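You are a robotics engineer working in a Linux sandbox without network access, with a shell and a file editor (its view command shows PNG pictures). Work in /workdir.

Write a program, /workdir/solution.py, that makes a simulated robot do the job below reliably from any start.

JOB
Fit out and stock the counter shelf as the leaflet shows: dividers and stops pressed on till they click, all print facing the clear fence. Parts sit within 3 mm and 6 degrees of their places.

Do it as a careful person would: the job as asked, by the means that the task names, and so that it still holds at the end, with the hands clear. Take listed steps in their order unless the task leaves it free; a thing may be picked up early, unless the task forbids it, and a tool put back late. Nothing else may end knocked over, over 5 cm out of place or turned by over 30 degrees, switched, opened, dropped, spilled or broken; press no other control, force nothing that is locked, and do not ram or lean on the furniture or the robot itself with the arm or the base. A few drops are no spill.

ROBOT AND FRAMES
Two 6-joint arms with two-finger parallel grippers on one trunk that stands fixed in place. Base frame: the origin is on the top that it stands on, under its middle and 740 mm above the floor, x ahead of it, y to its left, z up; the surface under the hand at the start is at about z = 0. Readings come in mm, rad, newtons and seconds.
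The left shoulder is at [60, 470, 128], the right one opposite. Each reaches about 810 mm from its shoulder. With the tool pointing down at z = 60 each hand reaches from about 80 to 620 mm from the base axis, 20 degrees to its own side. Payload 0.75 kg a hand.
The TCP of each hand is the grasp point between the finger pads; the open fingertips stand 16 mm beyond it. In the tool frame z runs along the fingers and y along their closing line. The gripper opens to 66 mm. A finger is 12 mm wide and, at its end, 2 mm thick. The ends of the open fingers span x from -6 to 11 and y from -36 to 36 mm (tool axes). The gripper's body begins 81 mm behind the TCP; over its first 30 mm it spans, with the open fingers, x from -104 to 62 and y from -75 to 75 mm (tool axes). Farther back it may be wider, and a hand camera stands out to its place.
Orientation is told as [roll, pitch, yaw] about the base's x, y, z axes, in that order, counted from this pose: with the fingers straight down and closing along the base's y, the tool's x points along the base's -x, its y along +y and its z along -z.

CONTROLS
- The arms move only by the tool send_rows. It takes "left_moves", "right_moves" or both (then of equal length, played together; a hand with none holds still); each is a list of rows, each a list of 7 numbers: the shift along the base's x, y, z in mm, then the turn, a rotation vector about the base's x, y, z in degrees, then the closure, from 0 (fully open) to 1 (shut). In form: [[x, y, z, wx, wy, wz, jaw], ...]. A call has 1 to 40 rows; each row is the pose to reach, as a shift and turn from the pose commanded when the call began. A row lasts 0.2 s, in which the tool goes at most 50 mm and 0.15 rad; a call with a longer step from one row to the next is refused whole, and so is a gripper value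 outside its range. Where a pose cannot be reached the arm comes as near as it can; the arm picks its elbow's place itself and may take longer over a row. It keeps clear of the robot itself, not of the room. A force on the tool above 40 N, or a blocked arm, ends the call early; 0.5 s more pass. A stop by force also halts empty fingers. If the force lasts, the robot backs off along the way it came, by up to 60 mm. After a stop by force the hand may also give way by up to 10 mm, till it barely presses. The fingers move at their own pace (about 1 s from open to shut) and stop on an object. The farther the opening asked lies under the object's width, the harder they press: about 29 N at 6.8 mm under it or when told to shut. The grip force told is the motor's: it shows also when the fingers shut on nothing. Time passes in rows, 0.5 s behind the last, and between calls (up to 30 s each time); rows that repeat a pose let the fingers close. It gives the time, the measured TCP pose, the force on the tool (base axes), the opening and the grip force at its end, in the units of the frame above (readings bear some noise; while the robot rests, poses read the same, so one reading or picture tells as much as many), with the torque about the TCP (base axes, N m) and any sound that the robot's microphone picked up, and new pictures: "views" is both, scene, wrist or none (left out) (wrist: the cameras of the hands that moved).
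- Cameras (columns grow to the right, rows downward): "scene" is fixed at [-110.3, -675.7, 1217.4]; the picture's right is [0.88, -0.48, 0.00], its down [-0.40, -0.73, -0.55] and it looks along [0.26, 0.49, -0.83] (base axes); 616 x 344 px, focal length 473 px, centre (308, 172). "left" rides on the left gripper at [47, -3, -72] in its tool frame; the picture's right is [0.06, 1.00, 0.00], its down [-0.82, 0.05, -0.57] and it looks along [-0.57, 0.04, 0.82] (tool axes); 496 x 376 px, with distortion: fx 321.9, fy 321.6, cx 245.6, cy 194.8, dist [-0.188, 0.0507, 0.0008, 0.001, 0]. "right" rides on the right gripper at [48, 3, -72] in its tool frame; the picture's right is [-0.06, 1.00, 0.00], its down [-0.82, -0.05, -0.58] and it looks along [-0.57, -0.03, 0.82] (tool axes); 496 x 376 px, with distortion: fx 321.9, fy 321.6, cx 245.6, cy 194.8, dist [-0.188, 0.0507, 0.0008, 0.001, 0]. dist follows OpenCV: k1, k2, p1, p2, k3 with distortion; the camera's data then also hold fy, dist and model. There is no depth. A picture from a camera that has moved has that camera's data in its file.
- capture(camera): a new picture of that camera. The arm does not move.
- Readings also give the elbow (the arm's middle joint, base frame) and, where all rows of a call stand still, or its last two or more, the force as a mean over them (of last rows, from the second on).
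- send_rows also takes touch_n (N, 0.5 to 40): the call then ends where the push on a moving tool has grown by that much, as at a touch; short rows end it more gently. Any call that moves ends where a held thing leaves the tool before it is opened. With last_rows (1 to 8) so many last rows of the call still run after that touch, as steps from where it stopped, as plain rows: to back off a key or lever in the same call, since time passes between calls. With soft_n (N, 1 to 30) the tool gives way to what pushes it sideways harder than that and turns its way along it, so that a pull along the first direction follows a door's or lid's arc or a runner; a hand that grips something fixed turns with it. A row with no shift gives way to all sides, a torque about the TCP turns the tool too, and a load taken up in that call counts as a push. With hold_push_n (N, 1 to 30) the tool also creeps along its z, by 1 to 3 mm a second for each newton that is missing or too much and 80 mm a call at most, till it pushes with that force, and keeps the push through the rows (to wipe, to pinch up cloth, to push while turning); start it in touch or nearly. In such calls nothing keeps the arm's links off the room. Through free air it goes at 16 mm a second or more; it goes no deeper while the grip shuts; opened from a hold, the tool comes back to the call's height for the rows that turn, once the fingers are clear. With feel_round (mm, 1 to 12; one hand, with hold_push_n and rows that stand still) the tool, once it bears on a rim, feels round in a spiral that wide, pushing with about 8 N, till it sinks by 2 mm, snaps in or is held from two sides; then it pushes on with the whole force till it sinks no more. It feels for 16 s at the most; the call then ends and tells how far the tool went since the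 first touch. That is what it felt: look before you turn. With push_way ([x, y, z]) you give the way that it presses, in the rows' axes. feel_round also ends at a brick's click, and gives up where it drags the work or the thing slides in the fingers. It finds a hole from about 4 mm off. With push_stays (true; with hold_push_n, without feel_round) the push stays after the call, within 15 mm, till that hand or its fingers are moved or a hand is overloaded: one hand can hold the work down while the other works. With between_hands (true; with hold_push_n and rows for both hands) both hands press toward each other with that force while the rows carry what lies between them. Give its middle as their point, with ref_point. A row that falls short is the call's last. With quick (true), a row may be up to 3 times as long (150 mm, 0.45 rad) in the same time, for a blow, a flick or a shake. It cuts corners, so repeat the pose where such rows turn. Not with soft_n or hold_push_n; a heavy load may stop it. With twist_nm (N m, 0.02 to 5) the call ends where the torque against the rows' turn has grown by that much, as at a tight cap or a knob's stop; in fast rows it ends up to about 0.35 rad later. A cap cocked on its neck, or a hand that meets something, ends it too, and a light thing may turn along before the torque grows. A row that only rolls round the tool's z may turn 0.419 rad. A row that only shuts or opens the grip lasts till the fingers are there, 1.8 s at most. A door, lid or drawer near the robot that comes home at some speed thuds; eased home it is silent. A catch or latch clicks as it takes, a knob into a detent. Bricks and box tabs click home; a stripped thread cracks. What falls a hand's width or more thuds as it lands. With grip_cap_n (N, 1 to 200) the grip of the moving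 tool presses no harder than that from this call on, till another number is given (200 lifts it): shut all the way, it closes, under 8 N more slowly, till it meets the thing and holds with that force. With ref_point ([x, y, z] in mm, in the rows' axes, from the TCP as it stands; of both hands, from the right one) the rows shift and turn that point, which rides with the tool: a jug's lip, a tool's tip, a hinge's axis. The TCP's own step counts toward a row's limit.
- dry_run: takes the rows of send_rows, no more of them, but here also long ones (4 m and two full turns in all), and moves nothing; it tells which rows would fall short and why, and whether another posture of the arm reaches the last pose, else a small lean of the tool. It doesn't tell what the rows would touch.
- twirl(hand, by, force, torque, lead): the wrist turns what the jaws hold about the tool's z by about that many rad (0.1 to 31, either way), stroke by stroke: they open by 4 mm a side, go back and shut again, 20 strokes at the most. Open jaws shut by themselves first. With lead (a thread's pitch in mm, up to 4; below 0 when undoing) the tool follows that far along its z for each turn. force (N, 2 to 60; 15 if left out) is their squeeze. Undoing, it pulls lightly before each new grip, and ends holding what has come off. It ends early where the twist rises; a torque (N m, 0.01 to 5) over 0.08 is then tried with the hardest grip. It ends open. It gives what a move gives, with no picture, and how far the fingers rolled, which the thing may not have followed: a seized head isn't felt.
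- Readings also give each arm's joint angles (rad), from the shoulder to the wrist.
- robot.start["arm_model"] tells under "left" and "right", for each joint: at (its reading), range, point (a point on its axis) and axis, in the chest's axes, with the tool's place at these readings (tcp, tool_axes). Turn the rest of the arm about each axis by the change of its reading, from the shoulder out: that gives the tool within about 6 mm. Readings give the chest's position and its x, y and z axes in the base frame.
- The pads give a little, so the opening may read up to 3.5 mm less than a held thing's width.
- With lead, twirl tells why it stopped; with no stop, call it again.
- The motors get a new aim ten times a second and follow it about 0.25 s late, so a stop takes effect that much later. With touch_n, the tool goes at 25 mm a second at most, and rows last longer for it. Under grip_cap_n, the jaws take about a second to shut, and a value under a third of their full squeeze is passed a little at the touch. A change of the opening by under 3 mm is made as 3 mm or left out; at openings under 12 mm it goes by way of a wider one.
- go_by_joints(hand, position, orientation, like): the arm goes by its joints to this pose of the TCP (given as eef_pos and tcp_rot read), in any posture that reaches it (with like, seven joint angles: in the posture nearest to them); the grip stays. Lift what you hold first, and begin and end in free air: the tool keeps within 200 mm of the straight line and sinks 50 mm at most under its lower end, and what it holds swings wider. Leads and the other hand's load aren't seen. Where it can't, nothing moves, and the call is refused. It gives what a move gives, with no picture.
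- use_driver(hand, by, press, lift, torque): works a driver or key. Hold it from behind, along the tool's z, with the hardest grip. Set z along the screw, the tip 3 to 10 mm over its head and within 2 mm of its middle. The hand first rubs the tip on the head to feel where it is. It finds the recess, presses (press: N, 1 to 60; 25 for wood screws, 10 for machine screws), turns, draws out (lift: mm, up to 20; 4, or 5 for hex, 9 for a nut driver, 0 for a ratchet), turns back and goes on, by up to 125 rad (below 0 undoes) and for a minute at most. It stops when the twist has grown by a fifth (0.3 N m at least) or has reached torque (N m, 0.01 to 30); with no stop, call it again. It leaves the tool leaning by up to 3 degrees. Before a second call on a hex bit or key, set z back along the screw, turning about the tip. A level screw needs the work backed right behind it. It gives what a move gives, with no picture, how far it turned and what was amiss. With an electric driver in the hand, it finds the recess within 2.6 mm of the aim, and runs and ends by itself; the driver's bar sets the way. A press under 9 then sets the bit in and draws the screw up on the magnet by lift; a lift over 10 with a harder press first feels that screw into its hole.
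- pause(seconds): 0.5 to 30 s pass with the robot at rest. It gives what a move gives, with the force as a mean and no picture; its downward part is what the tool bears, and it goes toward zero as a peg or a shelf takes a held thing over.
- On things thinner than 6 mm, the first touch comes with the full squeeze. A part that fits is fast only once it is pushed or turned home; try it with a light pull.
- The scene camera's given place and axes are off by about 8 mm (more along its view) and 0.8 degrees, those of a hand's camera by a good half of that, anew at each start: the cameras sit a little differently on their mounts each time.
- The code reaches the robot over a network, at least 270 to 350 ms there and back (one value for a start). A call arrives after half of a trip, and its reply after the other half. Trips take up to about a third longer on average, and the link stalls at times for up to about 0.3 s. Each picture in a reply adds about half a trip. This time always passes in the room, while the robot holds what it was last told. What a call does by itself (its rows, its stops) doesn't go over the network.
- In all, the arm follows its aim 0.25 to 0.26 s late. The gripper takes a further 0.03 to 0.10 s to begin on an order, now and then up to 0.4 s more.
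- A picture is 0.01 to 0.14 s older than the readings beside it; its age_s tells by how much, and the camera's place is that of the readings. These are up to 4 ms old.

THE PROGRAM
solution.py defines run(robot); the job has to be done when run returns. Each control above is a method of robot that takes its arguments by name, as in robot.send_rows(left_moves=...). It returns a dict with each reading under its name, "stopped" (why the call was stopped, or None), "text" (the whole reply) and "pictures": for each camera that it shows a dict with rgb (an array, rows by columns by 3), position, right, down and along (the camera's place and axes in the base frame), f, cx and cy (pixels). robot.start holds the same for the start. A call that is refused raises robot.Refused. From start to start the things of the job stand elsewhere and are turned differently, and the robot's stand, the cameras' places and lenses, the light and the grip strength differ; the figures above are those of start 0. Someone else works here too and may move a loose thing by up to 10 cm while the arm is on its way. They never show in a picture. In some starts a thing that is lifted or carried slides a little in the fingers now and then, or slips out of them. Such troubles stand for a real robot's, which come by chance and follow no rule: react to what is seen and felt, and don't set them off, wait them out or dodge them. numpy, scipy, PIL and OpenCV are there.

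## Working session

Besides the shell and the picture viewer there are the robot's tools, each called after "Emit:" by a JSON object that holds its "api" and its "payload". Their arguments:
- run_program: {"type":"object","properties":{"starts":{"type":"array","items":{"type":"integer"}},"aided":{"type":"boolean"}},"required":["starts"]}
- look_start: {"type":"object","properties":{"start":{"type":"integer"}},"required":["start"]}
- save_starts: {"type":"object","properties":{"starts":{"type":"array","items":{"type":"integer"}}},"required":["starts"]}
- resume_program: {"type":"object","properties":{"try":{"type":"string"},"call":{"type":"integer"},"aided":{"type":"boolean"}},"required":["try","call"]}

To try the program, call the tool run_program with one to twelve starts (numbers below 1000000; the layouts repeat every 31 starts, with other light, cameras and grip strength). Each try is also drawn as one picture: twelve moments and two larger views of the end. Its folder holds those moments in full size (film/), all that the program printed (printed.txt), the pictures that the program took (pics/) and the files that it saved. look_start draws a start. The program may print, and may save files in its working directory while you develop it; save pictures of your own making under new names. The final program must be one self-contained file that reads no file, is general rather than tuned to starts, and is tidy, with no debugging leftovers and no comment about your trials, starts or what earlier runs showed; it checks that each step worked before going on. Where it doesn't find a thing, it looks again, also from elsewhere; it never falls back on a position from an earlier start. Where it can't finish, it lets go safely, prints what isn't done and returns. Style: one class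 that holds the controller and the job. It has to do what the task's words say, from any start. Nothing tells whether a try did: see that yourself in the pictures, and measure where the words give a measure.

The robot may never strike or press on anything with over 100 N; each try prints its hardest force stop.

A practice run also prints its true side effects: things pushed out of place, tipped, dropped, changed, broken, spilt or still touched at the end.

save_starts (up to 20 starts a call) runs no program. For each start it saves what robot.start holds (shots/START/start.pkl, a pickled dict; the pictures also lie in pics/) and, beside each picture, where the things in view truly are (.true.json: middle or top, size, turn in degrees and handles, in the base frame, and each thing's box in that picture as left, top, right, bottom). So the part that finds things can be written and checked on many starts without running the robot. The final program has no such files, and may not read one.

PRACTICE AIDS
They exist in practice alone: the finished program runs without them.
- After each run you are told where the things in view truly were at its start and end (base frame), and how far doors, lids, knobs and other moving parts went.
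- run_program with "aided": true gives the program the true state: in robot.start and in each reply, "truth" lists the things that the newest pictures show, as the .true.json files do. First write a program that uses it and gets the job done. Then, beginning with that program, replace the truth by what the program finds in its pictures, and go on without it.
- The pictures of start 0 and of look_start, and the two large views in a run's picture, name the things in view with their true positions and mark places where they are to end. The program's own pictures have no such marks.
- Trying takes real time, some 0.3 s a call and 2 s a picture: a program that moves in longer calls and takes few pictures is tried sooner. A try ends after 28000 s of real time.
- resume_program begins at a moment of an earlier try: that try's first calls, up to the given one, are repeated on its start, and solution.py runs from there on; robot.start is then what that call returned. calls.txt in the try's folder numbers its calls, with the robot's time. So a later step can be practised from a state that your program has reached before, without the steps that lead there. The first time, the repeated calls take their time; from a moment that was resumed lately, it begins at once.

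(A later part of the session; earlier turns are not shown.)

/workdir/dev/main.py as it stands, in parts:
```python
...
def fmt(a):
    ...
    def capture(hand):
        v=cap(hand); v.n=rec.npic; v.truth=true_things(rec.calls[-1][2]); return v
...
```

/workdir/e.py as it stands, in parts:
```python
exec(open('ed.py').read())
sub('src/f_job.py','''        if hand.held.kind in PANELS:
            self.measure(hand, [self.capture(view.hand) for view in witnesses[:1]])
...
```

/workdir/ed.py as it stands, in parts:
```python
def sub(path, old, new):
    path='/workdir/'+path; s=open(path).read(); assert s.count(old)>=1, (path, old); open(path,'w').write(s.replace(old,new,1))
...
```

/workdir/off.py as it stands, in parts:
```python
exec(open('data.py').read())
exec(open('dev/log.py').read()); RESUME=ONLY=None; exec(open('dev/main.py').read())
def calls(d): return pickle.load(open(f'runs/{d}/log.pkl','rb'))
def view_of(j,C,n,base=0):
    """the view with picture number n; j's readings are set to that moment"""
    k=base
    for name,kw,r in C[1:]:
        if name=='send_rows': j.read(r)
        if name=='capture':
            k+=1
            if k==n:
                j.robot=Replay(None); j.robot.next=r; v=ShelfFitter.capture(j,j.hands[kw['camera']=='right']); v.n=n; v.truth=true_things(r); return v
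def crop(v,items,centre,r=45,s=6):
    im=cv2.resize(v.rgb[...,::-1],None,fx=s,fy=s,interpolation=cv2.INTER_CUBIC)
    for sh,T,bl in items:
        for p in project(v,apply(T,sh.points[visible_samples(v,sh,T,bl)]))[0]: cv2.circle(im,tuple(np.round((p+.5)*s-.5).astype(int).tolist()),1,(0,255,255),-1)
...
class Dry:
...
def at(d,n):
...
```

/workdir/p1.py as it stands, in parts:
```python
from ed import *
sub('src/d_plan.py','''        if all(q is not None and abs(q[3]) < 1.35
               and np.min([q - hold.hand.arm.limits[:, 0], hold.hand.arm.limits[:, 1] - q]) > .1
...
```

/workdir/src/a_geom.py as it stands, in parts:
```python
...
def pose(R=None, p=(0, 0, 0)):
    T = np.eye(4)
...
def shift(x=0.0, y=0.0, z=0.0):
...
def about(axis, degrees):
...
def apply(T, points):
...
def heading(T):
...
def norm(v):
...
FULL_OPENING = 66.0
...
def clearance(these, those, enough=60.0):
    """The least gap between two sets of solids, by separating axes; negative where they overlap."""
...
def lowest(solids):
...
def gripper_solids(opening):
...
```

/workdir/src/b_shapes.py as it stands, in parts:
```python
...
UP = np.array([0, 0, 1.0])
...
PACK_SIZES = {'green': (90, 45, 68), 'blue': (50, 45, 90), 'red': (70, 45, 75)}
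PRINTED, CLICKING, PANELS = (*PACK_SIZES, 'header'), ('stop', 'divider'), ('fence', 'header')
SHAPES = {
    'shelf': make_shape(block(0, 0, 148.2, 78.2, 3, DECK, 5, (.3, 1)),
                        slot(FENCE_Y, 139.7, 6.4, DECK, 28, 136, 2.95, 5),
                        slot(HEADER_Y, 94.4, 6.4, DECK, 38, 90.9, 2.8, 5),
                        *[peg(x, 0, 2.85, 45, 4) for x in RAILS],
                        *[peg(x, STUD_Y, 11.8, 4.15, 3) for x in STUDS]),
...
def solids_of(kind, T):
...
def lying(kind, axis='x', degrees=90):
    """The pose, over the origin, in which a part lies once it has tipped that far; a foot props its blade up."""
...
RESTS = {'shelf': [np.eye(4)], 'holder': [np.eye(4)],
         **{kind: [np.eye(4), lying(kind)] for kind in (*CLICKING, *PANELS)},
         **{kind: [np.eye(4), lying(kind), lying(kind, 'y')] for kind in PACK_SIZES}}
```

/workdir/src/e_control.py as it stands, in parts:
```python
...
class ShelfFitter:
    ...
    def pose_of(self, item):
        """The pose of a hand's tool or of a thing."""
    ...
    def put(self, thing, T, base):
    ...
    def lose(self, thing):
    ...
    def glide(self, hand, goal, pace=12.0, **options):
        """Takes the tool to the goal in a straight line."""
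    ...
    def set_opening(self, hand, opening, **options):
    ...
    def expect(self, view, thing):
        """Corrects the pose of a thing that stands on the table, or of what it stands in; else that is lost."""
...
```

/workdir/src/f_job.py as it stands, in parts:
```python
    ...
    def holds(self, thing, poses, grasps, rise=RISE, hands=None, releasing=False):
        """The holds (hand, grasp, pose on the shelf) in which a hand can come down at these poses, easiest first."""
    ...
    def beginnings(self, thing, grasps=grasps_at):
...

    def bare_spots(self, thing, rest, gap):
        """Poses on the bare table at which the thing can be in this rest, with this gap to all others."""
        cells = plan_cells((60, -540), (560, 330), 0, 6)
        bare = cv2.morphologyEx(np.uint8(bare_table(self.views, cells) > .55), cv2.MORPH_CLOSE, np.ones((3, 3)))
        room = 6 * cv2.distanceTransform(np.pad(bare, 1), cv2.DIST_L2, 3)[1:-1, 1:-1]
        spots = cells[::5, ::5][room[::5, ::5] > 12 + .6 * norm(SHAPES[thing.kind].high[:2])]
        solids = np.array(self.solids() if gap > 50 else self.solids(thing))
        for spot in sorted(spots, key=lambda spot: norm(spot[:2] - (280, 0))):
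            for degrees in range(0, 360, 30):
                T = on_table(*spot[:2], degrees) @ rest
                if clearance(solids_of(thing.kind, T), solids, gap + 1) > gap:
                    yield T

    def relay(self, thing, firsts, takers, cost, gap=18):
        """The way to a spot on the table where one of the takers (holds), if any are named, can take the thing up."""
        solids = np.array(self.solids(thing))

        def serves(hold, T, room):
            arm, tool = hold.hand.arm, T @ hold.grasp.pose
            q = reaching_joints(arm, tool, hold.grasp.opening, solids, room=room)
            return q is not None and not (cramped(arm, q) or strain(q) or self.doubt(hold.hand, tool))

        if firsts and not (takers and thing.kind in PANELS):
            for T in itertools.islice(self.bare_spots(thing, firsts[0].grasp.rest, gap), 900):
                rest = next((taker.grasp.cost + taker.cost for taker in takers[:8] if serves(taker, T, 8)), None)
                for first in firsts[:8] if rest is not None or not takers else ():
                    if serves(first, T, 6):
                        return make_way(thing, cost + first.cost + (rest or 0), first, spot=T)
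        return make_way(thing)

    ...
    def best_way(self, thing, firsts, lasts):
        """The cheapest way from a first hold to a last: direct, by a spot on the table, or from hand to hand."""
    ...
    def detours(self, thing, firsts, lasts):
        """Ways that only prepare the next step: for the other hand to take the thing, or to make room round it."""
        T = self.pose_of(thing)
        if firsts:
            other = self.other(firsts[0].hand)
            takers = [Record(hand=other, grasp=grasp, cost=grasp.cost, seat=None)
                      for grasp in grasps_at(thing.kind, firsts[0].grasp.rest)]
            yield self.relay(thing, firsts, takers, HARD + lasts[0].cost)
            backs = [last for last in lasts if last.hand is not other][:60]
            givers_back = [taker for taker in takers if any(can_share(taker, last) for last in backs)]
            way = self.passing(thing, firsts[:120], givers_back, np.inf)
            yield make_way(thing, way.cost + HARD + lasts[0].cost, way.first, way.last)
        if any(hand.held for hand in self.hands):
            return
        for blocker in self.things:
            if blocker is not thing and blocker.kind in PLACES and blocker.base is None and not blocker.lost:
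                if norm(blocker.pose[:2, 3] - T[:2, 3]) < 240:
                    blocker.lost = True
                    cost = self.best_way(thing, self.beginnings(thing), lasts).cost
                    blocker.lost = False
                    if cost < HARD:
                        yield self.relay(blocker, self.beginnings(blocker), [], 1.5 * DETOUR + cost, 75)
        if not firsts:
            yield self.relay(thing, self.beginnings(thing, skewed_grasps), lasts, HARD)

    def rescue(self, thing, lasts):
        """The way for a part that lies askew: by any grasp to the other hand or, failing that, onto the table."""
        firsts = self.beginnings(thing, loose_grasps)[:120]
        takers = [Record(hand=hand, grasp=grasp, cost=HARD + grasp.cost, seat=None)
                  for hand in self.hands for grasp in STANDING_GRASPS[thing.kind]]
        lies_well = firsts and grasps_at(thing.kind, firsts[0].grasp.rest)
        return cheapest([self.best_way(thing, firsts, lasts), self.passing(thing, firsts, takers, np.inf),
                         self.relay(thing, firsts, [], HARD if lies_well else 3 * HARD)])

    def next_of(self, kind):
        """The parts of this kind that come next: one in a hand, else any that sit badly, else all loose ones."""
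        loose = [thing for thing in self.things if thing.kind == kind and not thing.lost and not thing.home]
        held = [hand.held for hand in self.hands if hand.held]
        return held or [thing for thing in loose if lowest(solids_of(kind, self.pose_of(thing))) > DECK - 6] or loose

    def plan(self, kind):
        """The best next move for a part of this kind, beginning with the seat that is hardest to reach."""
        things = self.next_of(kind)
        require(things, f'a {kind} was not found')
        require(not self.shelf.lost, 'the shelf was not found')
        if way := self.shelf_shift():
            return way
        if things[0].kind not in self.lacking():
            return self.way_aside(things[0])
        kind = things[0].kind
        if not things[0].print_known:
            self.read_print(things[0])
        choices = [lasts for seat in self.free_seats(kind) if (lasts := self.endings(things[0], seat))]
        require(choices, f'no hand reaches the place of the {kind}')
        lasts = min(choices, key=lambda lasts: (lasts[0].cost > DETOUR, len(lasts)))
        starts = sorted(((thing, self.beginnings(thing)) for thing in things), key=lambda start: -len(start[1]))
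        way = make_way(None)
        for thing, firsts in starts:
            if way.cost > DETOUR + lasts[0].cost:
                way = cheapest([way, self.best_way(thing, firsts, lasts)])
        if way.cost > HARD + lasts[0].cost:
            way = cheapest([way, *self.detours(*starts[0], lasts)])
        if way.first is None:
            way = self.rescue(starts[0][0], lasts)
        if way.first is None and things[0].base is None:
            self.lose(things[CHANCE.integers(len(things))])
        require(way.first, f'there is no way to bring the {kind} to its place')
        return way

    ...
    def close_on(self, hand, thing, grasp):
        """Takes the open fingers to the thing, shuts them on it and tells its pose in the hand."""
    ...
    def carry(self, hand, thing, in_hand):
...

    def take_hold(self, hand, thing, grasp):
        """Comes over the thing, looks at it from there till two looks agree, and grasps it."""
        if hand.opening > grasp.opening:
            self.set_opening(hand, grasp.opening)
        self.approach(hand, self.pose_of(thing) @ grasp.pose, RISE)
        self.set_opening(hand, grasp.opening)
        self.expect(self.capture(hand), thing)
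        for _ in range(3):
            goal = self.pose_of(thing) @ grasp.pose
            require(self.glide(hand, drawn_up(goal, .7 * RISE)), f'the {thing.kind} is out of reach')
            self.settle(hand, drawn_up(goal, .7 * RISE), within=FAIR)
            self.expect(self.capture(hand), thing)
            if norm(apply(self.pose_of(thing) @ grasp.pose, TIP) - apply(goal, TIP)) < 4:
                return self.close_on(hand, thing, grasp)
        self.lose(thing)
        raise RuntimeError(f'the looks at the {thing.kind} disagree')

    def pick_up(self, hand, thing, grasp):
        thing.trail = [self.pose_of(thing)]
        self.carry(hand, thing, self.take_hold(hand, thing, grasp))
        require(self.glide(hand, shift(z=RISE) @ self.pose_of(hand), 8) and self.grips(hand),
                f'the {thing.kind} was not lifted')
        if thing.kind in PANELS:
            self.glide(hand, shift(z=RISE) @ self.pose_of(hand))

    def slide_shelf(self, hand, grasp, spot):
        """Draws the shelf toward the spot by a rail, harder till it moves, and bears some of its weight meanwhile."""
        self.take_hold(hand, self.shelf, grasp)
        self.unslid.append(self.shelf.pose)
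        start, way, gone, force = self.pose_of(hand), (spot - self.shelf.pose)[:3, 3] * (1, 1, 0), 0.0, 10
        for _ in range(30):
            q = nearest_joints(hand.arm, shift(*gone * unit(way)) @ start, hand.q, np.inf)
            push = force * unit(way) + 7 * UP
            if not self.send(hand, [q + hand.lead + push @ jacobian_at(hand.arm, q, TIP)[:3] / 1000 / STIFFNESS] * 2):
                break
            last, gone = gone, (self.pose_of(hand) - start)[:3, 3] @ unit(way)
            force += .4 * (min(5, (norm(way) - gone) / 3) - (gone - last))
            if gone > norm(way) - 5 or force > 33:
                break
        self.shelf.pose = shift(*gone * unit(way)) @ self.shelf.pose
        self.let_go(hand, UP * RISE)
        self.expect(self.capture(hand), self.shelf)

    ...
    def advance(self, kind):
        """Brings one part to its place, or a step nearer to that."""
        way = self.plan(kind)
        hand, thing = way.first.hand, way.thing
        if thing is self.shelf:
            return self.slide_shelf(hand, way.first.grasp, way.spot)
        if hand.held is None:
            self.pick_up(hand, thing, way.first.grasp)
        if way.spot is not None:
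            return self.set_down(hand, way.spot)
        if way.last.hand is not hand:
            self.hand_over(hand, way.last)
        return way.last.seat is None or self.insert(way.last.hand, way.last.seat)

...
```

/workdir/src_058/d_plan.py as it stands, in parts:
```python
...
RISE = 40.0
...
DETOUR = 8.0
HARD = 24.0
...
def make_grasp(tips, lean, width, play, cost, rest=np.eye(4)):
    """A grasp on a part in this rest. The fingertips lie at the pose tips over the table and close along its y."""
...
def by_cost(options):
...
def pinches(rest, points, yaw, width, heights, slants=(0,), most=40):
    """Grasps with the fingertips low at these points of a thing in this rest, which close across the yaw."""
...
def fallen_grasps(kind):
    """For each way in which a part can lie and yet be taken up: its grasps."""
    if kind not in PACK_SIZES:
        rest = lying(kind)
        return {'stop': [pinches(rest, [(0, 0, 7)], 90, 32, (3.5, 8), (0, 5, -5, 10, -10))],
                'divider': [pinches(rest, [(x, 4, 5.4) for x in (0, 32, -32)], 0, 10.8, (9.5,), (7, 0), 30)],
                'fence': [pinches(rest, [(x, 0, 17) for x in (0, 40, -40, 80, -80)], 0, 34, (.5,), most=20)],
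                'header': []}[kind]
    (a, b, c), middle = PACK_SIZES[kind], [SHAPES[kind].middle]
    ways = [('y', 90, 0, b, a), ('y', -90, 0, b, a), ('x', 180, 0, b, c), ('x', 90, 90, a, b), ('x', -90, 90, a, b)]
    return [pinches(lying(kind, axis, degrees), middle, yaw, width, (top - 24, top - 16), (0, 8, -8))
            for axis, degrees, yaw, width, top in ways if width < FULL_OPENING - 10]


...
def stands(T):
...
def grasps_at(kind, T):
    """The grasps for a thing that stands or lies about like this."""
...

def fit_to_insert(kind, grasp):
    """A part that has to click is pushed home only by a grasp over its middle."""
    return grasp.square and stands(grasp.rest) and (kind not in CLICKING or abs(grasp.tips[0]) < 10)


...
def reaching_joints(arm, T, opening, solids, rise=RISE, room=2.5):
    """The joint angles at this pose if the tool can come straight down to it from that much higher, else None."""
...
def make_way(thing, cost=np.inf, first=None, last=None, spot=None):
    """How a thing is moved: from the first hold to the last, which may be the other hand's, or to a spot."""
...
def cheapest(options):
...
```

```bash
cd /workdir && rm -rf src_059 && cp -r src src_059 && cat > e1.py <<'E'
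from ed import sub
sub('src/b_shapes.py',"""         **{kind: [np.eye(4), lying(kind)] for kind in (*CLICKING, *PANELS)},
         **{kind: [np.eye(4), lying(kind), lying(kind, 'y')] for kind in PACK_SIZES}}""",
"""         **{kind: [np.eye(4), lying(kind)] for kind in ('divider', *PANELS)},
         **{kind: [np.eye(4), lying(kind), lying(kind, 'y')] for kind in ('stop', *PACK_SIZES)}}""")
sub('src/d_plan.py',"""        return {'stop': [pinches(rest, [(0, 0, 7)], 90, 32, (3.5, 8), (0, 5, -5, 10, -10))],
""","""        return {'stop': [pinches(rest, [(0, 0, 7)], 90, 32, (3.5, 8), (0, 5, -5, 10, -10)),
                         pinches(lying(kind, 'y'), [(0, 0, 5)], 0, 16.4, (14, 20), (0, 8, -8))],
""")
sub('src/d_plan.py',"""def fit_to_insert(kind, grasp):""",'''def fingertip_holds(kind, T):
    """Poses of the shut fingers on top of a flat part, from which they can draw it along."""
    middle, top = apply(T, SHAPES[kind].middle), -lowest(-np.array(solids_of(kind, T)))
    return by_cost(make_grasp(shift(*(middle + x * T[:3, 0])[:2], top) @ about('z', yaw), lean, 0, 0, abs(x) / 40, T)
                   for x in np.array([0, .4, -.4]) * SHAPES[kind].high[0]
                   for yaw in range(0, 360, 45) for lean in (0, 15, -15))


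def fit_to_insert(kind, grasp):''')
sub('src/f_job.py','''    def bare_spots(self, thing, rest, gap):
        """Poses on the bare table at which the thing can be in this rest, with this gap to all others."""''','''    def bare_spots(self, thing, rest, gap, reserved):
        """Poses on the bare table at which the thing can be in this rest, this gap from others and reserved solids."""''')
sub('src/f_job.py',"""        solids = np.array(self.solids() if gap > 50 else self.solids(thing))""","""        solids = np.array([*(self.solids() if gap > 50 else self.solids(thing)), *reserved])""")
sub('src/f_job.py',"""    def relay(self, thing, firsts, takers, cost, gap=18):""","""    def relay(self, thing, firsts, takers, cost, gap=18, reserved=()):""")
sub('src/f_job.py',"""self.bare_spots(thing, firsts[0].grasp.rest, gap), 900)""","""self.bare_spots(thing, firsts[0].grasp.rest, gap, reserved), 900)""")
sub('src/f_job.py',"""                if norm(blocker.pose[:2, 3] - T[:2, 3]) < 240:
                    blocker.lost = True
                    cost = self.best_way(thing, self.beginnings(thing), lasts).cost
                    blocker.lost = False
                    if cost < HARD:
                        yield self.relay(blocker, self.beginnings(blocker), [], 1.5 * DETOUR + cost, 75)
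        if not firsts:
            yield self.relay(thing, self.beginnings(thing, skewed_grasps), lasts, HARD)
""",'''                if norm(blocker.pose[:2, 3] - T[:2, 3]) < 240:
                    yield self.making_room(thing, blocker, lasts)
        if not firsts:
            yield self.relay(thing, self.beginnings(thing, skewed_grasps), lasts if stands(T) else [], HARD)

    def making_room(self, thing, blocker, lasts):
        """The way that sets the blocker aside, if the thing can be taken without it."""
        blocker.lost = True
        freed = self.best_way(thing, self.beginnings(thing), lasts)
        blocker.lost = False
        for gap, cost in ((75, 1.5 * DETOUR), (45, HARD), (22, HARD)) if freed.cost < HARD else ():
            gripper = self.pose_of(thing) @ freed.first.grasp.pose @ gripper_solids(FULL_OPENING)
            way = self.relay(blocker, self.beginnings(blocker), [], cost + freed.cost, gap, gripper[:99 * (gap < 50)])
            if way.first:
                return way
        return make_way(blocker)

    def drawing_clear(self, thing):
        """The shortest way to draw a flat part along the table to where the fingers find room beside it."""
        kind, T, solids = thing.kind, self.pose_of(thing), np.array(self.solids(thing))
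        firsts, least = self.beginnings(thing, fingertip_holds), min(2, clearance(solids_of(kind, T), solids)) - 1.5
        for distance, degrees in itertools.product((20, 35, 50, 75, 100, 130), range(0, 360, 15)):
            way = apply(about('z', heading(T) + degrees), (distance, 0, 0))
            path = [shift(*part * way) @ T for part in np.linspace(0, 1, 6)]
            if clearance([solids_of(kind, each) for each in path], solids) > least:
                for first in firsts[:12] if self.holds(thing, path[-1:], grasps_at(kind, T))[10:] else ():
                    if all(reaching_joints(first.hand.arm, each @ first.grasp.pose, 0, solids) is not None
                           for each in path):
                        return make_way(thing, HARD, first, spot=path[-1])
        return make_way(thing)
''')
sub('src/f_job.py',"""        if way.cost > HARD + lasts[0].cost:
            way = cheapest([way, *self.detours(*starts[0], lasts)])
        if way.first is None:
            way = self.rescue(starts[0][0], lasts)
""","""        for thing, firsts in starts:
            if way.first is None or (thing is starts[0][0] and way.cost > HARD + lasts[0].cost):
                way = cheapest([way, *self.detours(thing, firsts, lasts)])
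            if way.first is None:
                way = self.rescue(thing, lasts)
            if way.first is None and thing.base is None:
                way = self.drawing_clear(thing)
""")
sub('src/f_job.py','''    def take_hold(self, hand, thing, grasp):
        """Comes over the thing, looks at it from there till two looks agree, and grasps it."""''','''    def come_over(self, hand, thing, grasp):
        """Brings the fingers over the thing, and looks at it from there till two looks agree."""''')
sub('src/f_job.py',"""                return self.close_on(hand, thing, grasp)
        self.lose(thing)""","""                return
        self.lose(thing)""")
sub('src/f_job.py',"""        self.carry(hand, thing, self.take_hold(hand, thing, grasp))
""","""        self.come_over(hand, thing, grasp)
        self.carry(hand, thing, self.close_on(hand, thing, grasp))
""")
sub('src/f_job.py',"""        self.take_hold(hand, self.shelf, grasp)
""","""        self.come_over(hand, self.shelf, grasp)
        self.close_on(hand, self.shelf, grasp)
""")
sub('src/f_job.py',"""    def slide_shelf(self, hand, grasp, spot):""",'''    def draw_along(self, hand, thing, grasp, spot):
        """Bears lightly on a flat part with the shut fingers and draws it to the spot."""
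        way = shift(*(spot - thing.pose)[:3, 3])
        self.come_over(hand, thing, grasp)
        for T in (thing.pose, way @ thing.pose):
            self.glide(hand, shift(z=-6) @ T @ grasp.pose, 6)
        self.put(thing, way @ thing.pose, None)
        self.glide(hand, shift(z=RISE) @ self.pose_of(hand))
        self.set_opening(hand, FULL_OPENING)
        self.expect(self.capture(hand), thing)

    def slide_shelf(self, hand, grasp, spot):''')
sub('src/f_job.py',"""        if hand.held is None:
            self.pick_up(hand, thing, way.first.grasp)
""","""        if way.first.grasp.width == 0:
            return self.draw_along(hand, thing, way.first.grasp, way.spot)
        if hand.held is None:
            self.pick_up(hand, thing, way.first.grasp)
""")
E
python3 e1.py; sed -n '/^def solid/,/^def hidden/p' src/a_geom.py; sed -n '/^def heading/,/^def norm/p' src/a_geom.py; cat dev/main.py; grep -n "take_hold" dev/*.py
```

```text
def solid(T, low, high):
    low, high = np.array(low, float), np.array(high, float)
    return T @ shift(*(low + high) / 2) @ np.diag([*(high - low) / 2, 1])


def box_parts(solids):
    """Middles, axes and half sizes."""
    solids = np.reshape(solids, (-1, 4, 4))
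    half = np.linalg.norm(solids[:, :3, :3], axis=1)
    return solids[:, :3, 3], solids[:, :3, :3] / half[:, None], half


def clearance(these, those, enough=60.0):
    """The least gap between two sets of solids, by separating axes; negative where they overlap."""
    (p, A, a), (q, B, b) = box_parts(these), box_parts(those)
    way = np.abs(np.einsum('ijk,jkl->ijl', p[:, None] - q, B)) - b
    i, j = np.nonzero(way.max(2) - np.linalg.norm(a, axis=1)[:, None] < enough)
    if len(i) == 0:
        return enough
    A, a, b = A[i].transpose(0, 2, 1), a[i, :, None], b[j, None, :]
    R, t = A @ B[j], A @ (q[j] - p[i])[..., None]
    S, one, two = np.abs(R), [1, 2, 0], [2, 0, 1]
    own = np.abs(t) - a - (S * b).sum(2, keepdims=True)
    other = np.abs((t * R).sum(1, keepdims=True)) - (S * a).sum(1, keepdims=True) - b
    crossed = (np.abs(t[:, two] * R[:, one] - t[:, one] * R[:, two]) - a[:, one] * S[:, two] - a[:, two] * S[:, one]
               - b[..., one] * S[..., two] - b[..., two] * S[..., one] - .01) / np.sqrt(np.maximum(1 - R * R, 1e-6))
    return min(enough, np.max([gaps.max((1, 2)) for gaps in (own, other, crossed)], 0).min())


def lowest(solids):
    solids = np.reshape(solids, (-1, 4, 4))
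    return (solids[:, 2, 3] - np.abs(solids[:, 2, :3]).sum(1)).min()


def hidden(eye, points, solids, grow=0.0):
def heading(T):
    return np.degrees(np.arctan2(T[1, 0], T[0, 0]))


def norm(v):
import traceback, os, functools
def fmt(a):
    if isinstance(a,Record):
        if hasattr(a,'arm'): return a.name
        if hasattr(a,'kind'): return a.kind
        if hasattr(a,'rgb'): return f'view{getattr(a,"n","")}'
        if hasattr(a,'tips'): return f'g(x{a.tips[0]:.0f} c{a.cost:.1f})'
        if hasattr(a,'first'): return f'way({a.cost:.1f} '+' > '.join(h.hand.name+fmt(h.grasp) for h in (a.first,a.last) if h)+(' meet' if a.last and a.last.hand is not a.first.hand else '')+(' spot'+fmt(a.spot) if a.spot is not None else '')+')'
        return '?'
    if isinstance(a,np.ndarray): return str(a[:3,3].round().astype(int)) if a.shape==(4,4) else ''
    if callable(a) or isinstance(a,(list,tuple)): return ''
    return str(a)
def instrument(j,rec,stop_at=None):
    depth=[0]; t0=time.time()
    def truth_of(th):
        T=true_things(rec.calls[-1][2]); S=[t for t in T if t['name']=='counter shelf']; P=[t for t in T if KIND.get(t['name'])==th.kind]
        if not S or not P: return ''
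        c=apply(j.pose_of(th),SHAPES[th.kind].middle); t=min(P,key=lambda t:norm(c-t['centre']))
        return f'true {apply(inverse(true_pose(S[0])),t["centre"])} yaw {(t["yaw"]-S[0]["yaw"]+180)%360-180:.0f} tilt {t.get("tilt")}'
    def wrap(name,before=True):
        f=getattr(j,name)
        def g(*a,**k):
            if before: say('  '*depth[0]+f'{name}('+' '.join(map(fmt,a))+f') #{len(rec.calls)-1+rec.base} t{j.reply["t"]:.0f} r{time.time()-t0:.0f}')
            depth[0]+=1
            try: r=f(*a,**k)
            except RuntimeError as e:
                if not hasattr(e,'told'): e.told=1; say('  '*depth[0]+'TROUBLE',e)
                raise
            finally: depth[0]-=1
            x=''
            if name=='register': x=f' {last[0].score:.2f}/{last[0].count}'
            if name=='sits_right': x=f' {(inverse(j.shelf.pose)@j.pose_of(a[0])-a[1])[:3,3]} '+truth_of(a[0])
            if not before or (r is not None): say('  '*depth[0]+f'{name}('+('' if before else ' '.join(map(fmt,a)))+') -> '+fmt(r)+x)
            return r
        setattr(j,name,g)
    for n in ('survey','pick_up','hand_over','set_down','slide_shelf','insert','recover','search_again','read_print','review','put_down'): wrap(n)
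    for n in ('plan','enter','push_home','sits_right','register'): wrap(n,False)
    cap=j.capture
    def capture(hand):
        v=cap(hand); v.n=rec.npic; v.truth=true_things(rec.calls[-1][2]); return v
    j.capture=capture
    last=[None]; bf=best_fit
    allf=[]
    def best_fit_(*a,**k): last[0]=bf(*a,**k); allf.append(last[0]); return last[0]
    globals()['best_fit']=best_fit_
    rf=j.refit
    def refit(views,thing,spread,tries=8):
        view=views[0]; T=j.pose_of(thing); shape=j.shape_of(thing); bl=j.solids(thing); del allf[:]; r=rf(views,thing,spread,tries); f=max(allf,key=lambda f:f.score); alt=' alt'+str([round(float(x.score),2) for x in allf]) if allf[1:] else ''; d=difference(f.pose@shift(*shape.middle),T@shift(*shape.middle))
        if VERBOSE or not r: say('  '*depth[0]+f'refit {thing.kind} v{view.n}{view.hand.name[0]} {f.score:.2f}/{f.count}',d[:3],np.degrees(d[3:]),alt+('' if r else 'FAILED'))
        im=view.__dict__.setdefault('im',view.rgb[...,::-1].copy())
        for p in project(view,apply(f.pose,shape.points[visible_samples(view,shape,f.pose,bl)]))[0]: cv2.circle(im,tuple(np.round(p).astype(int).tolist()),0,(0,255,255) if r else (0,0,255),-1)
        cv2.imwrite(f'v{view.n}.jpg',im,[1,92]); return r
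    j.refit=refit
    snd=j.send
    def send(hand,aims,**o):
        r=snd(hand,aims,**o); x=j.reply
        if not r or x.get('heard'): say('  '*depth[0]+'send',hand.name,r,x['stopped'],x.get('heard'),hand.force,'OOR' if 'out of reach' in x['text'] else '',f'#{len(rec.calls)-1+rec.base}')
        return r
    j.send=send
    ms=j.measure
    def measure(hand,w):
        dump(j,f'm{rec.npic+1}.pkl',rec) if KEEP else 0
        ms(hand,w); th=hand.held; rel=inverse(j.shelf.pose)@j.pose_of(th); s=''
        s=truth_of(th)
        W=w; w=W[-1] if W else None
        for w in W:
            im=w.rgb[...,::-1].copy()
            for it in (th,j.shelf):
                sh=j.shape_of(it); Tt=j.pose_of(it)
                for p in project(w,apply(Tt,sh.points[visible_samples(w,sh,Tt,j.solids(it))]))[0]: cv2.circle(im,tuple(np.round(p).astype(int).tolist()),0,(0,255,255),-1)
            cv2.imwrite(f'v{w.n}.jpg',im,[1,92])
        say('  '*depth[0]+'measure',fmt(w) if w else None,apply(rel,SHAPES[th.kind].middle),np.degrees(turn_vector(rel)),s)
    j.measure=measure
    lp=j.look_at_panel
    def look_at_panel(hand):
        lp(hand); th=hand.held
        if th.kind in PANELS: rel=inverse(j.shelf.pose)@j.pose_of(th); say('  '*depth[0]+'panel',apply(rel,SHAPES[th.kind].middle),f'tilt {np.degrees(np.arccos(rel[2,2])):.1f}',truth_of(th))
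    j.look_at_panel=look_at_panel
    for n in ('glide','press','settle'):
        def mk(n):
            f=getattr(j,n)
            def g(hand,*a,**k):
                n0=len(rec.calls); r=f(hand,*a,**k)
                if hand.held and VERBOSE:
                    rel=inverse(j.shelf.pose)@j.pose_of(hand.held); seat=min(PLACES[hand.held.kind],key=lambda s:abs(s[0,3]-rel[0,3])); d=rel[:3,3]-seat[:3,3]
                    if norm(d)<32: say('  '*depth[0]+n,a[1:] if n=='press' else len(rec.calls)-n0,d,f'yaw {(heading(rel)-heading(seat)+90)%180-90:.2f} F',hand.force)
                return r
            setattr(j,n,g)
        mk(n)
    pe=print_evidence
    def pe_(views,kind,T,bl):
        r=pe(views,kind,T,bl); say('  '*depth[0]+f'print {kind} {r:.2f}'); return r
    globals()['print_evidence']=pe_
    hn=hunt
    def hunt_(kind,shape,views,spot,known,solids):
        t1=time.time(); name=f'hunt{views[0].n}.pkl'
        pickle.dump((kind,shape,[Record(**{**vars(v),'slopes':None,'tints':None,'im':None,'hand':Record(table=v.hand.table)}) for v in views],spot,known,solids),open(name,'wb'))
        fits=hn(kind,shape,views,spot,known,solids)
        say('  '*depth[0]+'hunt',name,kind,spot,f'{time.time()-t1:.0f}s',[(apply(f.pose,SHAPES[kind].middle).round().tolist(),int(np.degrees(np.arccos(min(1,f.pose[2,2])))),round(f.score,2),f.count) for f in fits[:3]],'TRUE',[(t['centre'],t['tilt']) for t in views[-1].truth if KIND.get(t['name'])==kind and norm((t['centre']-spot)[:2])<220])
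        return fits
    globals()['hunt']=hunt_
    adv=j.advance
    def advance(kind):
        n=len(rec.calls)-1+rec.base; say(f'== {kind} #{n}'); dump(j,f'state{n}.pkl',rec); return adv(kind)
    j.advance=advance
VERBOSE=True; KEEP=True
def dump(j,name,rec):
    if not os.path.exists('views.pkl'):
        for v in j.views: v.slopes=v.tints=None
        pickle.dump([{**vars(v),'hand':v.hand.name} for v in j.views],open('views.pkl','wb'))
    pickle.dump(({k:v for k,v in vars(j).items() if k not in('robot','reply','views') and not callable(v)},rec.npic),open(name,'wb'))
def restore(d,n,robot):
    j=ShelfFitter.__new__(ShelfFitter); st,npic=pickle.load(open(f'{d}/state{n}.pkl','rb')); vars(j).update({'permitted':{},'attempt':None,'setbacks':[],'unslid':[],'popped':False,**st}); j.robot=robot
    for t in j.things: vars(t).setdefault('trail',[]); vars(t).setdefault('searches',0)
    j.views=[Record(**{**v,'hand':j.hands[v['hand']=='right']}) for v in pickle.load(open(f'{d}/views.pkl','rb'))]
    if robot is not None: robot.base=n; robot.npic=npic; j.read(robot.start)
    return j
def run(robot):
    rec=Rec(robot); rec.base=0
    try:
        if RESUME: j=restore('/workdir/runs/'+RESUME[0],RESUME[1],rec); j.survey=lambda:None
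        else: j=ShelfFitter(rec)
        instrument(j,rec)
        if ONLY: STEPS[:]=[s for s in STEPS if s[0] in ONLY]
        j.work()
        say('END',{k:len(j.free_seats(k)) for k in PLACES if j.free_seats(k)},len(rec.calls),rec.npic,j.reply['t'],__import__('resource').getrusage(0).ru_maxrss//1024,'MB')
    except Exception: say(traceback.format_exc()); print("CRASH")
    finally: rec.save()
```

```bash
cd /workdir && cat > e1.py <<'E'
from ed import sub
sub('src/f_job.py','''        """Poses on the bare table at which the thing can be in this rest, this gap from others and reserved solids."""''','''        """Poses on the bare table for the thing in this rest: this far from others, and outside the reserved solids."""''')
sub('src/f_job.py',"""        solids = np.array([*(self.solids() if gap > 50 else self.solids(thing)), *reserved])""","""        solids = np.array(self.solids() if gap > 50 else self.solids(thing))""")
sub('src/f_job.py',"""                if clearance(solids_of(thing.kind, T), solids, gap + 1) > gap:
                    yield T""","""                own = solids_of(thing.kind, T)
                if clearance(own, solids, gap + 1) > gap and clearance(own, reserved) > 12:
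                    yield T""")
sub('src/f_job.py',"gripper[:99 * (gap < 50)]","gripper")
sub('src/d_plan.py','''    middle, top = apply(T, SHAPES[kind].middle), -lowest(-np.array(solids_of(kind, T)))
    return by_cost(make_grasp(shift(*(middle + x * T[:3, 0])[:2], top) @ about('z', yaw), lean, 0, 0, abs(x) / 40, T)
                   for x in np.array([0, .4, -.4]) * SHAPES[kind].high[0]
                   for yaw in range(0, 360, 45) for lean in (0, 15, -15))
''','''    flat, top = kind not in PACK_SIZES and abs(T[2, 1]) > .9, apply(T, SHAPES[kind].middle) + 2 * UP
    return by_cost(make_grasp(shift(*top + x * T[:3, 0]) @ about('z', yaw), lean, 0, 0, abs(x) / 40, T)
                   for x in np.array([0, .4, -.4]) * SHAPES[kind].high[0]
                   for yaw in range(0, 360, 45) for lean in (0, 15, -15) if flat)
''')
sub('dev/main.py',"'slide_shelf',","'slide_shelf','draw_along',")
E
python3 e1.py; cat > q12.py <<'E'
from off import *
for a in sys.argv[1:]:
    d,st,kind=a.split(':'); j=at(d,int(st)); t=time.time()
    try: w=j.plan(kind); print(a,w.thing.kind,w.thing.pose[:3,3],fmt(w),w.first.grasp.width,round(time.time()-t,1))
    except RuntimeError as e: print(a,e,round(time.time()-t,1))
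E
python3 q12.py 061_start198:250:stop 061_start201:283:stop 061_start199:528:fence 061_start197:641:fence; grep -E "^== |DROP" runs/061_start200/say.txt | head -6 | cut -c1-100;  grep -E "^== |DROP" runs/061_start202/say.txt | head -6| cut -c1-100; grep -E "^== |DROP" runs/061_start195/say.txt | head -6| cut -c1-100
```

```text
061_start198:250:stop blue [436.6  53.    2. ] way(34.4 leftg(x0 c0.4) spot[ 90 210   0]) 44.56 6.2
061_start201:283:stop divider [313.7 141.6   0.4] way(32.0 leftg(x0 c0.0) spot[360 240   0]) 3.5 10.4
061_start199:528:fence fence [ 444.6 -134.3    2.6] way(24.0 rightg(x-0 c0.0) spot[ 421 -108    3]) 0 7.3
061_start197:641:fence there is no way to bring the fence to its place 24.5
== stop #110
== stop #161
   DROP stop row 8 of 14 thud 0.0 [([404.0, 275.0, 6.0], -180.0, 101), ([422.0, 187.0, 16.0], 37.0, 
== stop #181
== stop #225
== stop #236
== stop #108
   DROP stop row 21 of 35 None 0.0 [([180.0, 197.0, 16.0], -17.0, 90), ([495.0, 38.0, 6.0], -122.0, 
== stop #144
== stop #187
== stop #237
== stop #247
== stop #107
== stop #149
   DROP stop row 9 of 13 thud 0.0 [([146.0, -96.0, 6.0], -99.0, 101), ([261.0, -139.0, 39.0], -90.0,
== stop #170
== stop #216
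== stop #226
```

```bash
cd /workdir && grep -n -A60 "^== fence" runs/053_start135/say.txt | grep -E "==|plan|TROUBLE|hunt|pick_up|hand_over|insert|send|END" | cut -c1-160 | head -40; cat runs/053_start135/printed.txt | tail -3 | cut -c1-200; cat > q13.py <<'E'
from off import *
j=at('061_start197',641); thing=j.next_of('fence')[0]; kind,T,solids='fence',j.pose_of(thing),np.array(j.solids(thing))
print(T.round(3).tolist(),clearance(solids_of(kind,T),solids),len(j.beginnings(thing,fingertip_holds)))
least=min(2,clearance(solids_of(kind,T),solids))-1.5
for distance, degrees in itertools.product((20, 35, 50, 75, 100, 130), range(0, 360, 15)):
    way = apply(about('z', heading(T) + degrees), (distance, 0, 0))
    path = [shift(*part * way) @ T for part in np.linspace(0, 1, 6)]
    if clearance([solids_of(kind, each) for each in path], solids) > least: print(distance,degrees,way,len(j.holds(thing, path[-1:], grasps_at(kind, T))))
E
python3 q13.py
```

```text
197:== fence #423
198-plan(fence) -> way(10.7 rightg(x85 c5.3) > rightg(x85 c5.3))
199-pick_up(right fence g(x85 c5.3)) #423 t792 r572
204-  send right False stopped in row 6 (right hand): the held thing left the tool; the commanded pose is now the measured one None [-0.2  0.4 -1.9]  #437
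205-  TROUBLE the fence was not lifted
212-    hunt hunt98.pkl fence [ 411.4 -197.3    0. ] 36s [([536.0, -392.0, 2.0], 90, np.float64(0.12), 317), ([532.0, -326.0, 31.0], 97, np.float64(0.09), 385),
215:== fence #452
216-plan(fence) -> way(10.7 rightg(x-85 c5.3) > rightg(x-85 c5.3))
217-pick_up(right fence g(x-85 c5.3)) #452 t873 r659
220-insert(right [  0 -64  18]) #467 t903 r666
248-== blue #521
251-plan(blue) -> way(0.0 leftg(x0 c0.0) > leftg(x0 c0.0))
252-pick_up(left blue g(x0 c0.0)) #524 t967 r730
255-insert(left [ 10 -32  18]) #534 t984 r736
Trouble: the fence was not lifted.
The shelf is fitted out and stocked.
[[0.058, 0.001, -0.998, 391.376], [-0.998, 0.0, -0.058, 9.053], [0.0, 1.0, 0.001, 3.644], [0.0, 0.0, 0.0, 1.0]] -0.6088603062670455 25
20 0 [  1.2 -20.    0. ] 0
20 165 [ 4.  19.6  0. ] 0
20 180 [-1.2 20.   0. ] 0
20 195 [-6.3 19.   0. ] 0
20 210 [-11.   16.7   0. ] 0
20 225 [-14.9  13.3   0. ] 0
20 240 [-17.9   9.    0. ] 0
20 255 [-19.6   4.    0. ] 0
20 270 [-20.   -1.2   0. ] 0
20 285 [-19.   -6.3   0. ] 0
20 300 [-16.7 -11.    0. ] 0
20 315 [-13.3 -14.9   0. ] 0
20 330 [ -9.  -17.9   0. ] 0
20 345 [ -4.  -19.6   0. ] 0
35 0 [  2.  -34.9   0. ] 0
35 165 [ 7.1 34.3  0. ] 0
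35 180 [-2.  34.9  0. ] 0
35 195 [-11.   33.2   0. ] 0
35 210 [-19.2  29.2   0. ] 0
35 225 [-26.1  23.3   0. ] 0
35 240 [-31.3  15.7   0. ] 0
35 255 [-34.3   7.1   0. ] 0
35 270 [-34.9  -2.    0. ] 0
35 285 [-33.2 -11.    0. ] 0
35 300 [-29.2 -19.2   0. ] 0
35 315 [-23.3 -26.1   0. ] 0
35 330 [-15.7 -31.3   0. ] 0
35 345 [ -7.1 -34.3   0. ] 0
50 180 [-2.9 49.9  0. ] 0
50 195 [-15.7  47.5   0. ] 0
50 210 [-27.5  41.8   0. ] 0
50 225 [-37.4  33.2   0. ] 0
50 240 [-44.7  22.4   0. ] 0
50 255 [-49.   10.1   0. ] 0
50 270 [-49.9  -2.9   0. ] 0
50 285 [-47.5 -15.7   0. ] 0
50 300 [-41.8 -27.5   0. ] 0
50 315 [-33.2 -37.4   0. ] 0
50 330 [-22.4 -44.7   0. ] 0
50 345 [-10.1 -49.    0. ] 0
75 180 [-4.4 74.9  0. ] 4
75 195 [-23.6  71.2   0. ] 0
75 210 [-41.2  62.7   0. ] 0
75 225 [-56.   49.9   0. ] 0
75 240 [-67.   33.7   0. ] 0
75 255 [-73.5  15.2   0. ] 0
75 270 [-74.9  -4.4   0. ] 0
75 285 [-71.2 -23.6   0. ] 0
75 300 [-62.7 -41.2   0. ] 0
75 315 [-49.9 -56.    0. ] 0
75 330 [-33.7 -67.    0. ] 0
75 345 [-15.2 -73.5   0. ] 0
100 180 [-5.8 99.8  0. ] 14
100 195 [-31.5  94.9   0. ] 13
100 210 [-55.   83.5   0. ] 10
100 225 [-74.7  66.5   0. ] 0
100 240 [-89.4  44.9   0. ] 0
100 255 [-97.9  20.2   0. ] 0
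100 270 [-99.8  -5.8   0. ] 0
100 285 [-94.9 -31.5   0. ] 0
100 300 [-83.5 -55.    0. ] 0
100 315 [-66.5 -74.7   0. ] 0
100 330 [-44.9 -89.4   0. ] 0
100 345 [-20.2 -97.9   0. ] 4
130 180 [ -7.6 129.8   0. ] 28
130 195 [-40.9 123.4   0. ] 25
130 210 [-71.4 108.6   0. ] 13
130 225 [-97.1  86.4   0. ] 11
130 240 [-116.2   58.3    0. ] 0
130 255 [-127.3   26.3    0. ] 0
130 270 [-129.8   -7.6    0. ] 0
130 285 [-123.4  -40.9    0. ] 0
130 330 [ -58.3 -116.2    0. ] 0
130 345 [ -26.3 -127.3    0. ] 4
```

```bash
cd /workdir && cat > e1.py <<'E'
from ed import sub
sub('src/f_job.py',"""        firsts, least = self.beginnings(thing, fingertip_holds), min(2, clearance(solids_of(kind, T), solids)) - 1.5
        for distance, degrees in itertools.product((20, 35, 50, 75, 100, 130), range(0, 360, 15)):
            way = apply(about('z', heading(T) + degrees), (distance, 0, 0))
            path = [shift(*part * way) @ T for part in np.linspace(0, 1, 6)]
            if clearance([solids_of(kind, each) for each in path], solids) > least:
                for first in firsts[:12] if self.holds(thing, path[-1:], grasps_at(kind, T))[10:] else ():
                    if all(reaching_joints(first.hand.arm, each @ first.grasp.pose, 0, solids) is not None
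                           for each in path):
                        return make_way(thing, HARD, first, spot=path[-1])
        return make_way(thing)
""","""        firsts, own = self.beginnings(thing, fingertip_holds), solids_of(kind, T) + solids_of(kind, shift(z=6) @ T)
        least = min(2, clearance(own, solids)) - 1.5
        for distance, degrees in itertools.product((20, 35, 50, 75, 100, 130), range(0, 360, 15)) if firsts else ():
            steps = [shift(*apply(about('z', heading(T) + degrees), (x, 0, 0))) for x in np.linspace(0, distance, 6)]
            if clearance([step @ own for step in steps], solids) > least:
                for first in firsts if self.holds(thing, [steps[-1] @ T], grasps_at(kind, T))[10:] else ():
                    if all(reaching_joints(first.hand.arm, step @ T @ first.grasp.pose, 0, solids) is not None
                           for step in steps):
                        return make_way(thing, HARD, first, spot=steps[-1] @ T)
        return make_way(thing)
""")
E
python3 e1.py; python3 q12.py 061_start199:528:fence 061_start197:641:fence; cat >> q13.py <<'E'
for f in j.beginnings(thing,fingertip_holds): print(f.hand.name,f.grasp.tips,(T@f.grasp.pose)[:3,2],round(f.cost,1),[reaching_joints(f.hand.arm,shift(y=y)@T@f.grasp.pose,0,solids) is not None for y in range(0,131,26)])
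E
python3 q13.py | tail -25
```

```text
061_start199:528:fence fence [ 444.6 -134.3    2.6] way(24.0 rightg(x-0 c0.0) spot[449 -34   3]) 0 6.8
061_start197:641:fence there is no way to bring the fence to its place 8.3
left [ 0.  2. 17.] [ 0.  0. -1.] 0.0 [True, False, False, False, False, False]
right [ 0.  2. 17.] [ 0.  0. -1.] 0.0 [True, False, False, False, False, False]
left [ 0.  2. 17.] [ 0.  0. -1.] 0.0 [True, True, False, False, False, True]
right [ 0.  2. 17.] [ 0.  0. -1.] 0.0 [True, False, False, False, False, False]
left [ 0.  2. 17.] [-0.  0. -1.] 0.0 [True, False, False, False, False, True]
right [ 0.  2. 17.] [-0.  0. -1.] 0.0 [True, False, False, False, False, False]
left [ 0.  2. 17.] [-0.  0. -1.] 0.0 [True, True, False, False, False, True]
right [ 0.  2. 17.] [-0.  0. -1.] 0.0 [True, False, False, False, False, False]
left [ 0.  2. 17.] [-0. -0. -1.] 0.0 [True, False, False, False, False, False]
right [ 0.  2. 17.] [-0. -0. -1.] 0.0 [True, False, False, False, False, False]
left [ 0.  2. 17.] [ 0. -0. -1.] 0.0 [True, True, False, False, False, True]
right [ 0.  2. 17.] [ 0. -0. -1.] 0.0 [True, False, False, False, False, False]
right [ 0.  2. 17.] [-0.2  0.2 -1. ] 1.0 [True, False, False, False, False, False]
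left [ 0.  2. 17.] [-0.  -0.3 -1. ] 1.0 [True, False, False, False, False, True]
right [54.  2. 17.] [ 0.  0. -1.] 1.4 [True, True, True, False, False, False]
right [54.  2. 17.] [ 0.  0. -1.] 1.4 [True, True, True, False, False, False]
right [54.  2. 17.] [-0.  0. -1.] 1.4 [True, True, True, False, False, False]
right [54.  2. 17.] [-0.  0. -1.] 1.4 [True, True, True, False, False, False]
right [54.  2. 17.] [-0. -0. -1.] 1.4 [True, True, True, False, False, False]
right [54.  2. 17.] [-0.3  0.  -1. ] 2.4 [True, False, False, False, False, False]
right [54.  2. 17.] [ 0.   0.3 -1. ] 2.4 [True, True, True, True, False, False]
right [54.  2. 17.] [-0.2  0.2 -1. ] 2.4 [True, True, True, False, False, False]
right [54.  2. 17.] [-0.3  0.  -1. ] 2.4 [True, False, False, False, False, False]
left [54.  2. 17.] [-0.  -0.3 -1. ] 2.4 [True, True, True, False, False, False]
right [54.  2. 17.] [-0.  -0.3 -1. ] 2.4 [True, False, False, False, False, False]
```

```bash
cd /workdir && sed -i 's/for x in np.array(\[0, .4, -.4\]) \* SHAPES/for x in np.array([0, .4, -.4, .8, -.8]) * SHAPES/' src/d_plan.py && python3 q12.py 061_start197:641:fence; ./mk.sh "('061_start199',528)" "('fence',)"
```

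```text
061_start197:641:fence fence [391.4   9.1   3.6] way(24.0 rightg(x108 c2.7) spot[386 109   4]) 0 8.1
2612 lines
```

Emit:
{"api": "resume_program", "payload": {"try": "061_start199", "call": 528, "aided": true}}

```text
start 199: the program ran to its end; ended at 1263 s after 83 calls; force stops 0; side effects: none; picture: runs/062_start199/film.png
truly, at the start (base frame, mm): counter shelf middle [243.0, -14.0, 19.0], turned -23.0 degrees; front fence middle [453.0, -205.0, 25.0], turned -92.0 degrees; header board middle [501.0, -207.0, 76.0], turned -92.0 degrees; dish bar pack middle [326.0, -289.0, 34.0], turned 30.0 degrees; freshener pack middle [207.0, -201.0, 45.0], turned -99.0 degrees; rose soap pack middle [148.0, -340.0, 38.0], turned 40.0 degrees; lane divider middle [370.0, 174.0, 28.0], turned -61.0 degrees; lane divider middle [228.0, 183.0, 28.0], turned -82.0 degrees; lane divider middle [211.0, 278.0, 28.0], turned -92.0 degrees; lane divider middle [254.0, 231.0, 28.0], turned -90.0 degrees; back stop middle [368.0, 248.0, 6.0], turned -115.0 degrees; back stop middle [412.0, 318.0, 6.0], turned 55.0 degrees; back stop middle [500.0, 221.0, 6.0], turned 118.0 degrees; figure three tile middle [395.0, 493.0, 35.0], turned -90.0 degrees; panel holder middle [477.0, -206.0, 13.0], turned -92.0 degrees; counter shelf leaflet middle [649.0, 81.0, 133.0], turned -89.0 degrees
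truly, at the end (base frame, mm): counter shelf middle [243.0, -14.0, 19.0], turned -23.0 degrees; front fence middle [219.0, -73.0, 35.0], turned -23.0 degrees; header board middle [502.0, -207.0, 76.0], turned -93.0 degrees; dish bar pack middle [326.0, -289.0, 34.0], turned 30.0 degrees; freshener pack middle [207.0, -201.0, 45.0], turned -99.0 degrees; rose soap pack middle [148.0, -340.0, 38.0], turned 40.0 degrees; lane divider middle [120.0, 37.0, 46.0], turned 157.0 degrees; lane divider middle [284.0, -31.0, 46.0], turned 158.0 degrees; lane divider middle [221.0, -5.0, 46.0], turned 158.0 degrees; lane divider middle [366.0, -65.0, 46.0], turned 157.0 degrees; back stop middle [325.0, -47.0, 39.0], turned -22.0 degrees; back stop middle [252.0, -17.0, 39.0], turned 157.0 degrees; back stop middle [171.0, 17.0, 39.0], turned 157.0 degrees; figure four tile middle [325.0, 517.0, 35.0], turned -90.0 degrees; figure five tile middle [325.0, 565.0, 35.0], turned -90.0 degrees; figure three tile middle [395.0, 493.0, 35.0], turned -90.0 degrees
Not done: 1 x green, 1 x blue, 1 x red, 1 x header.
```

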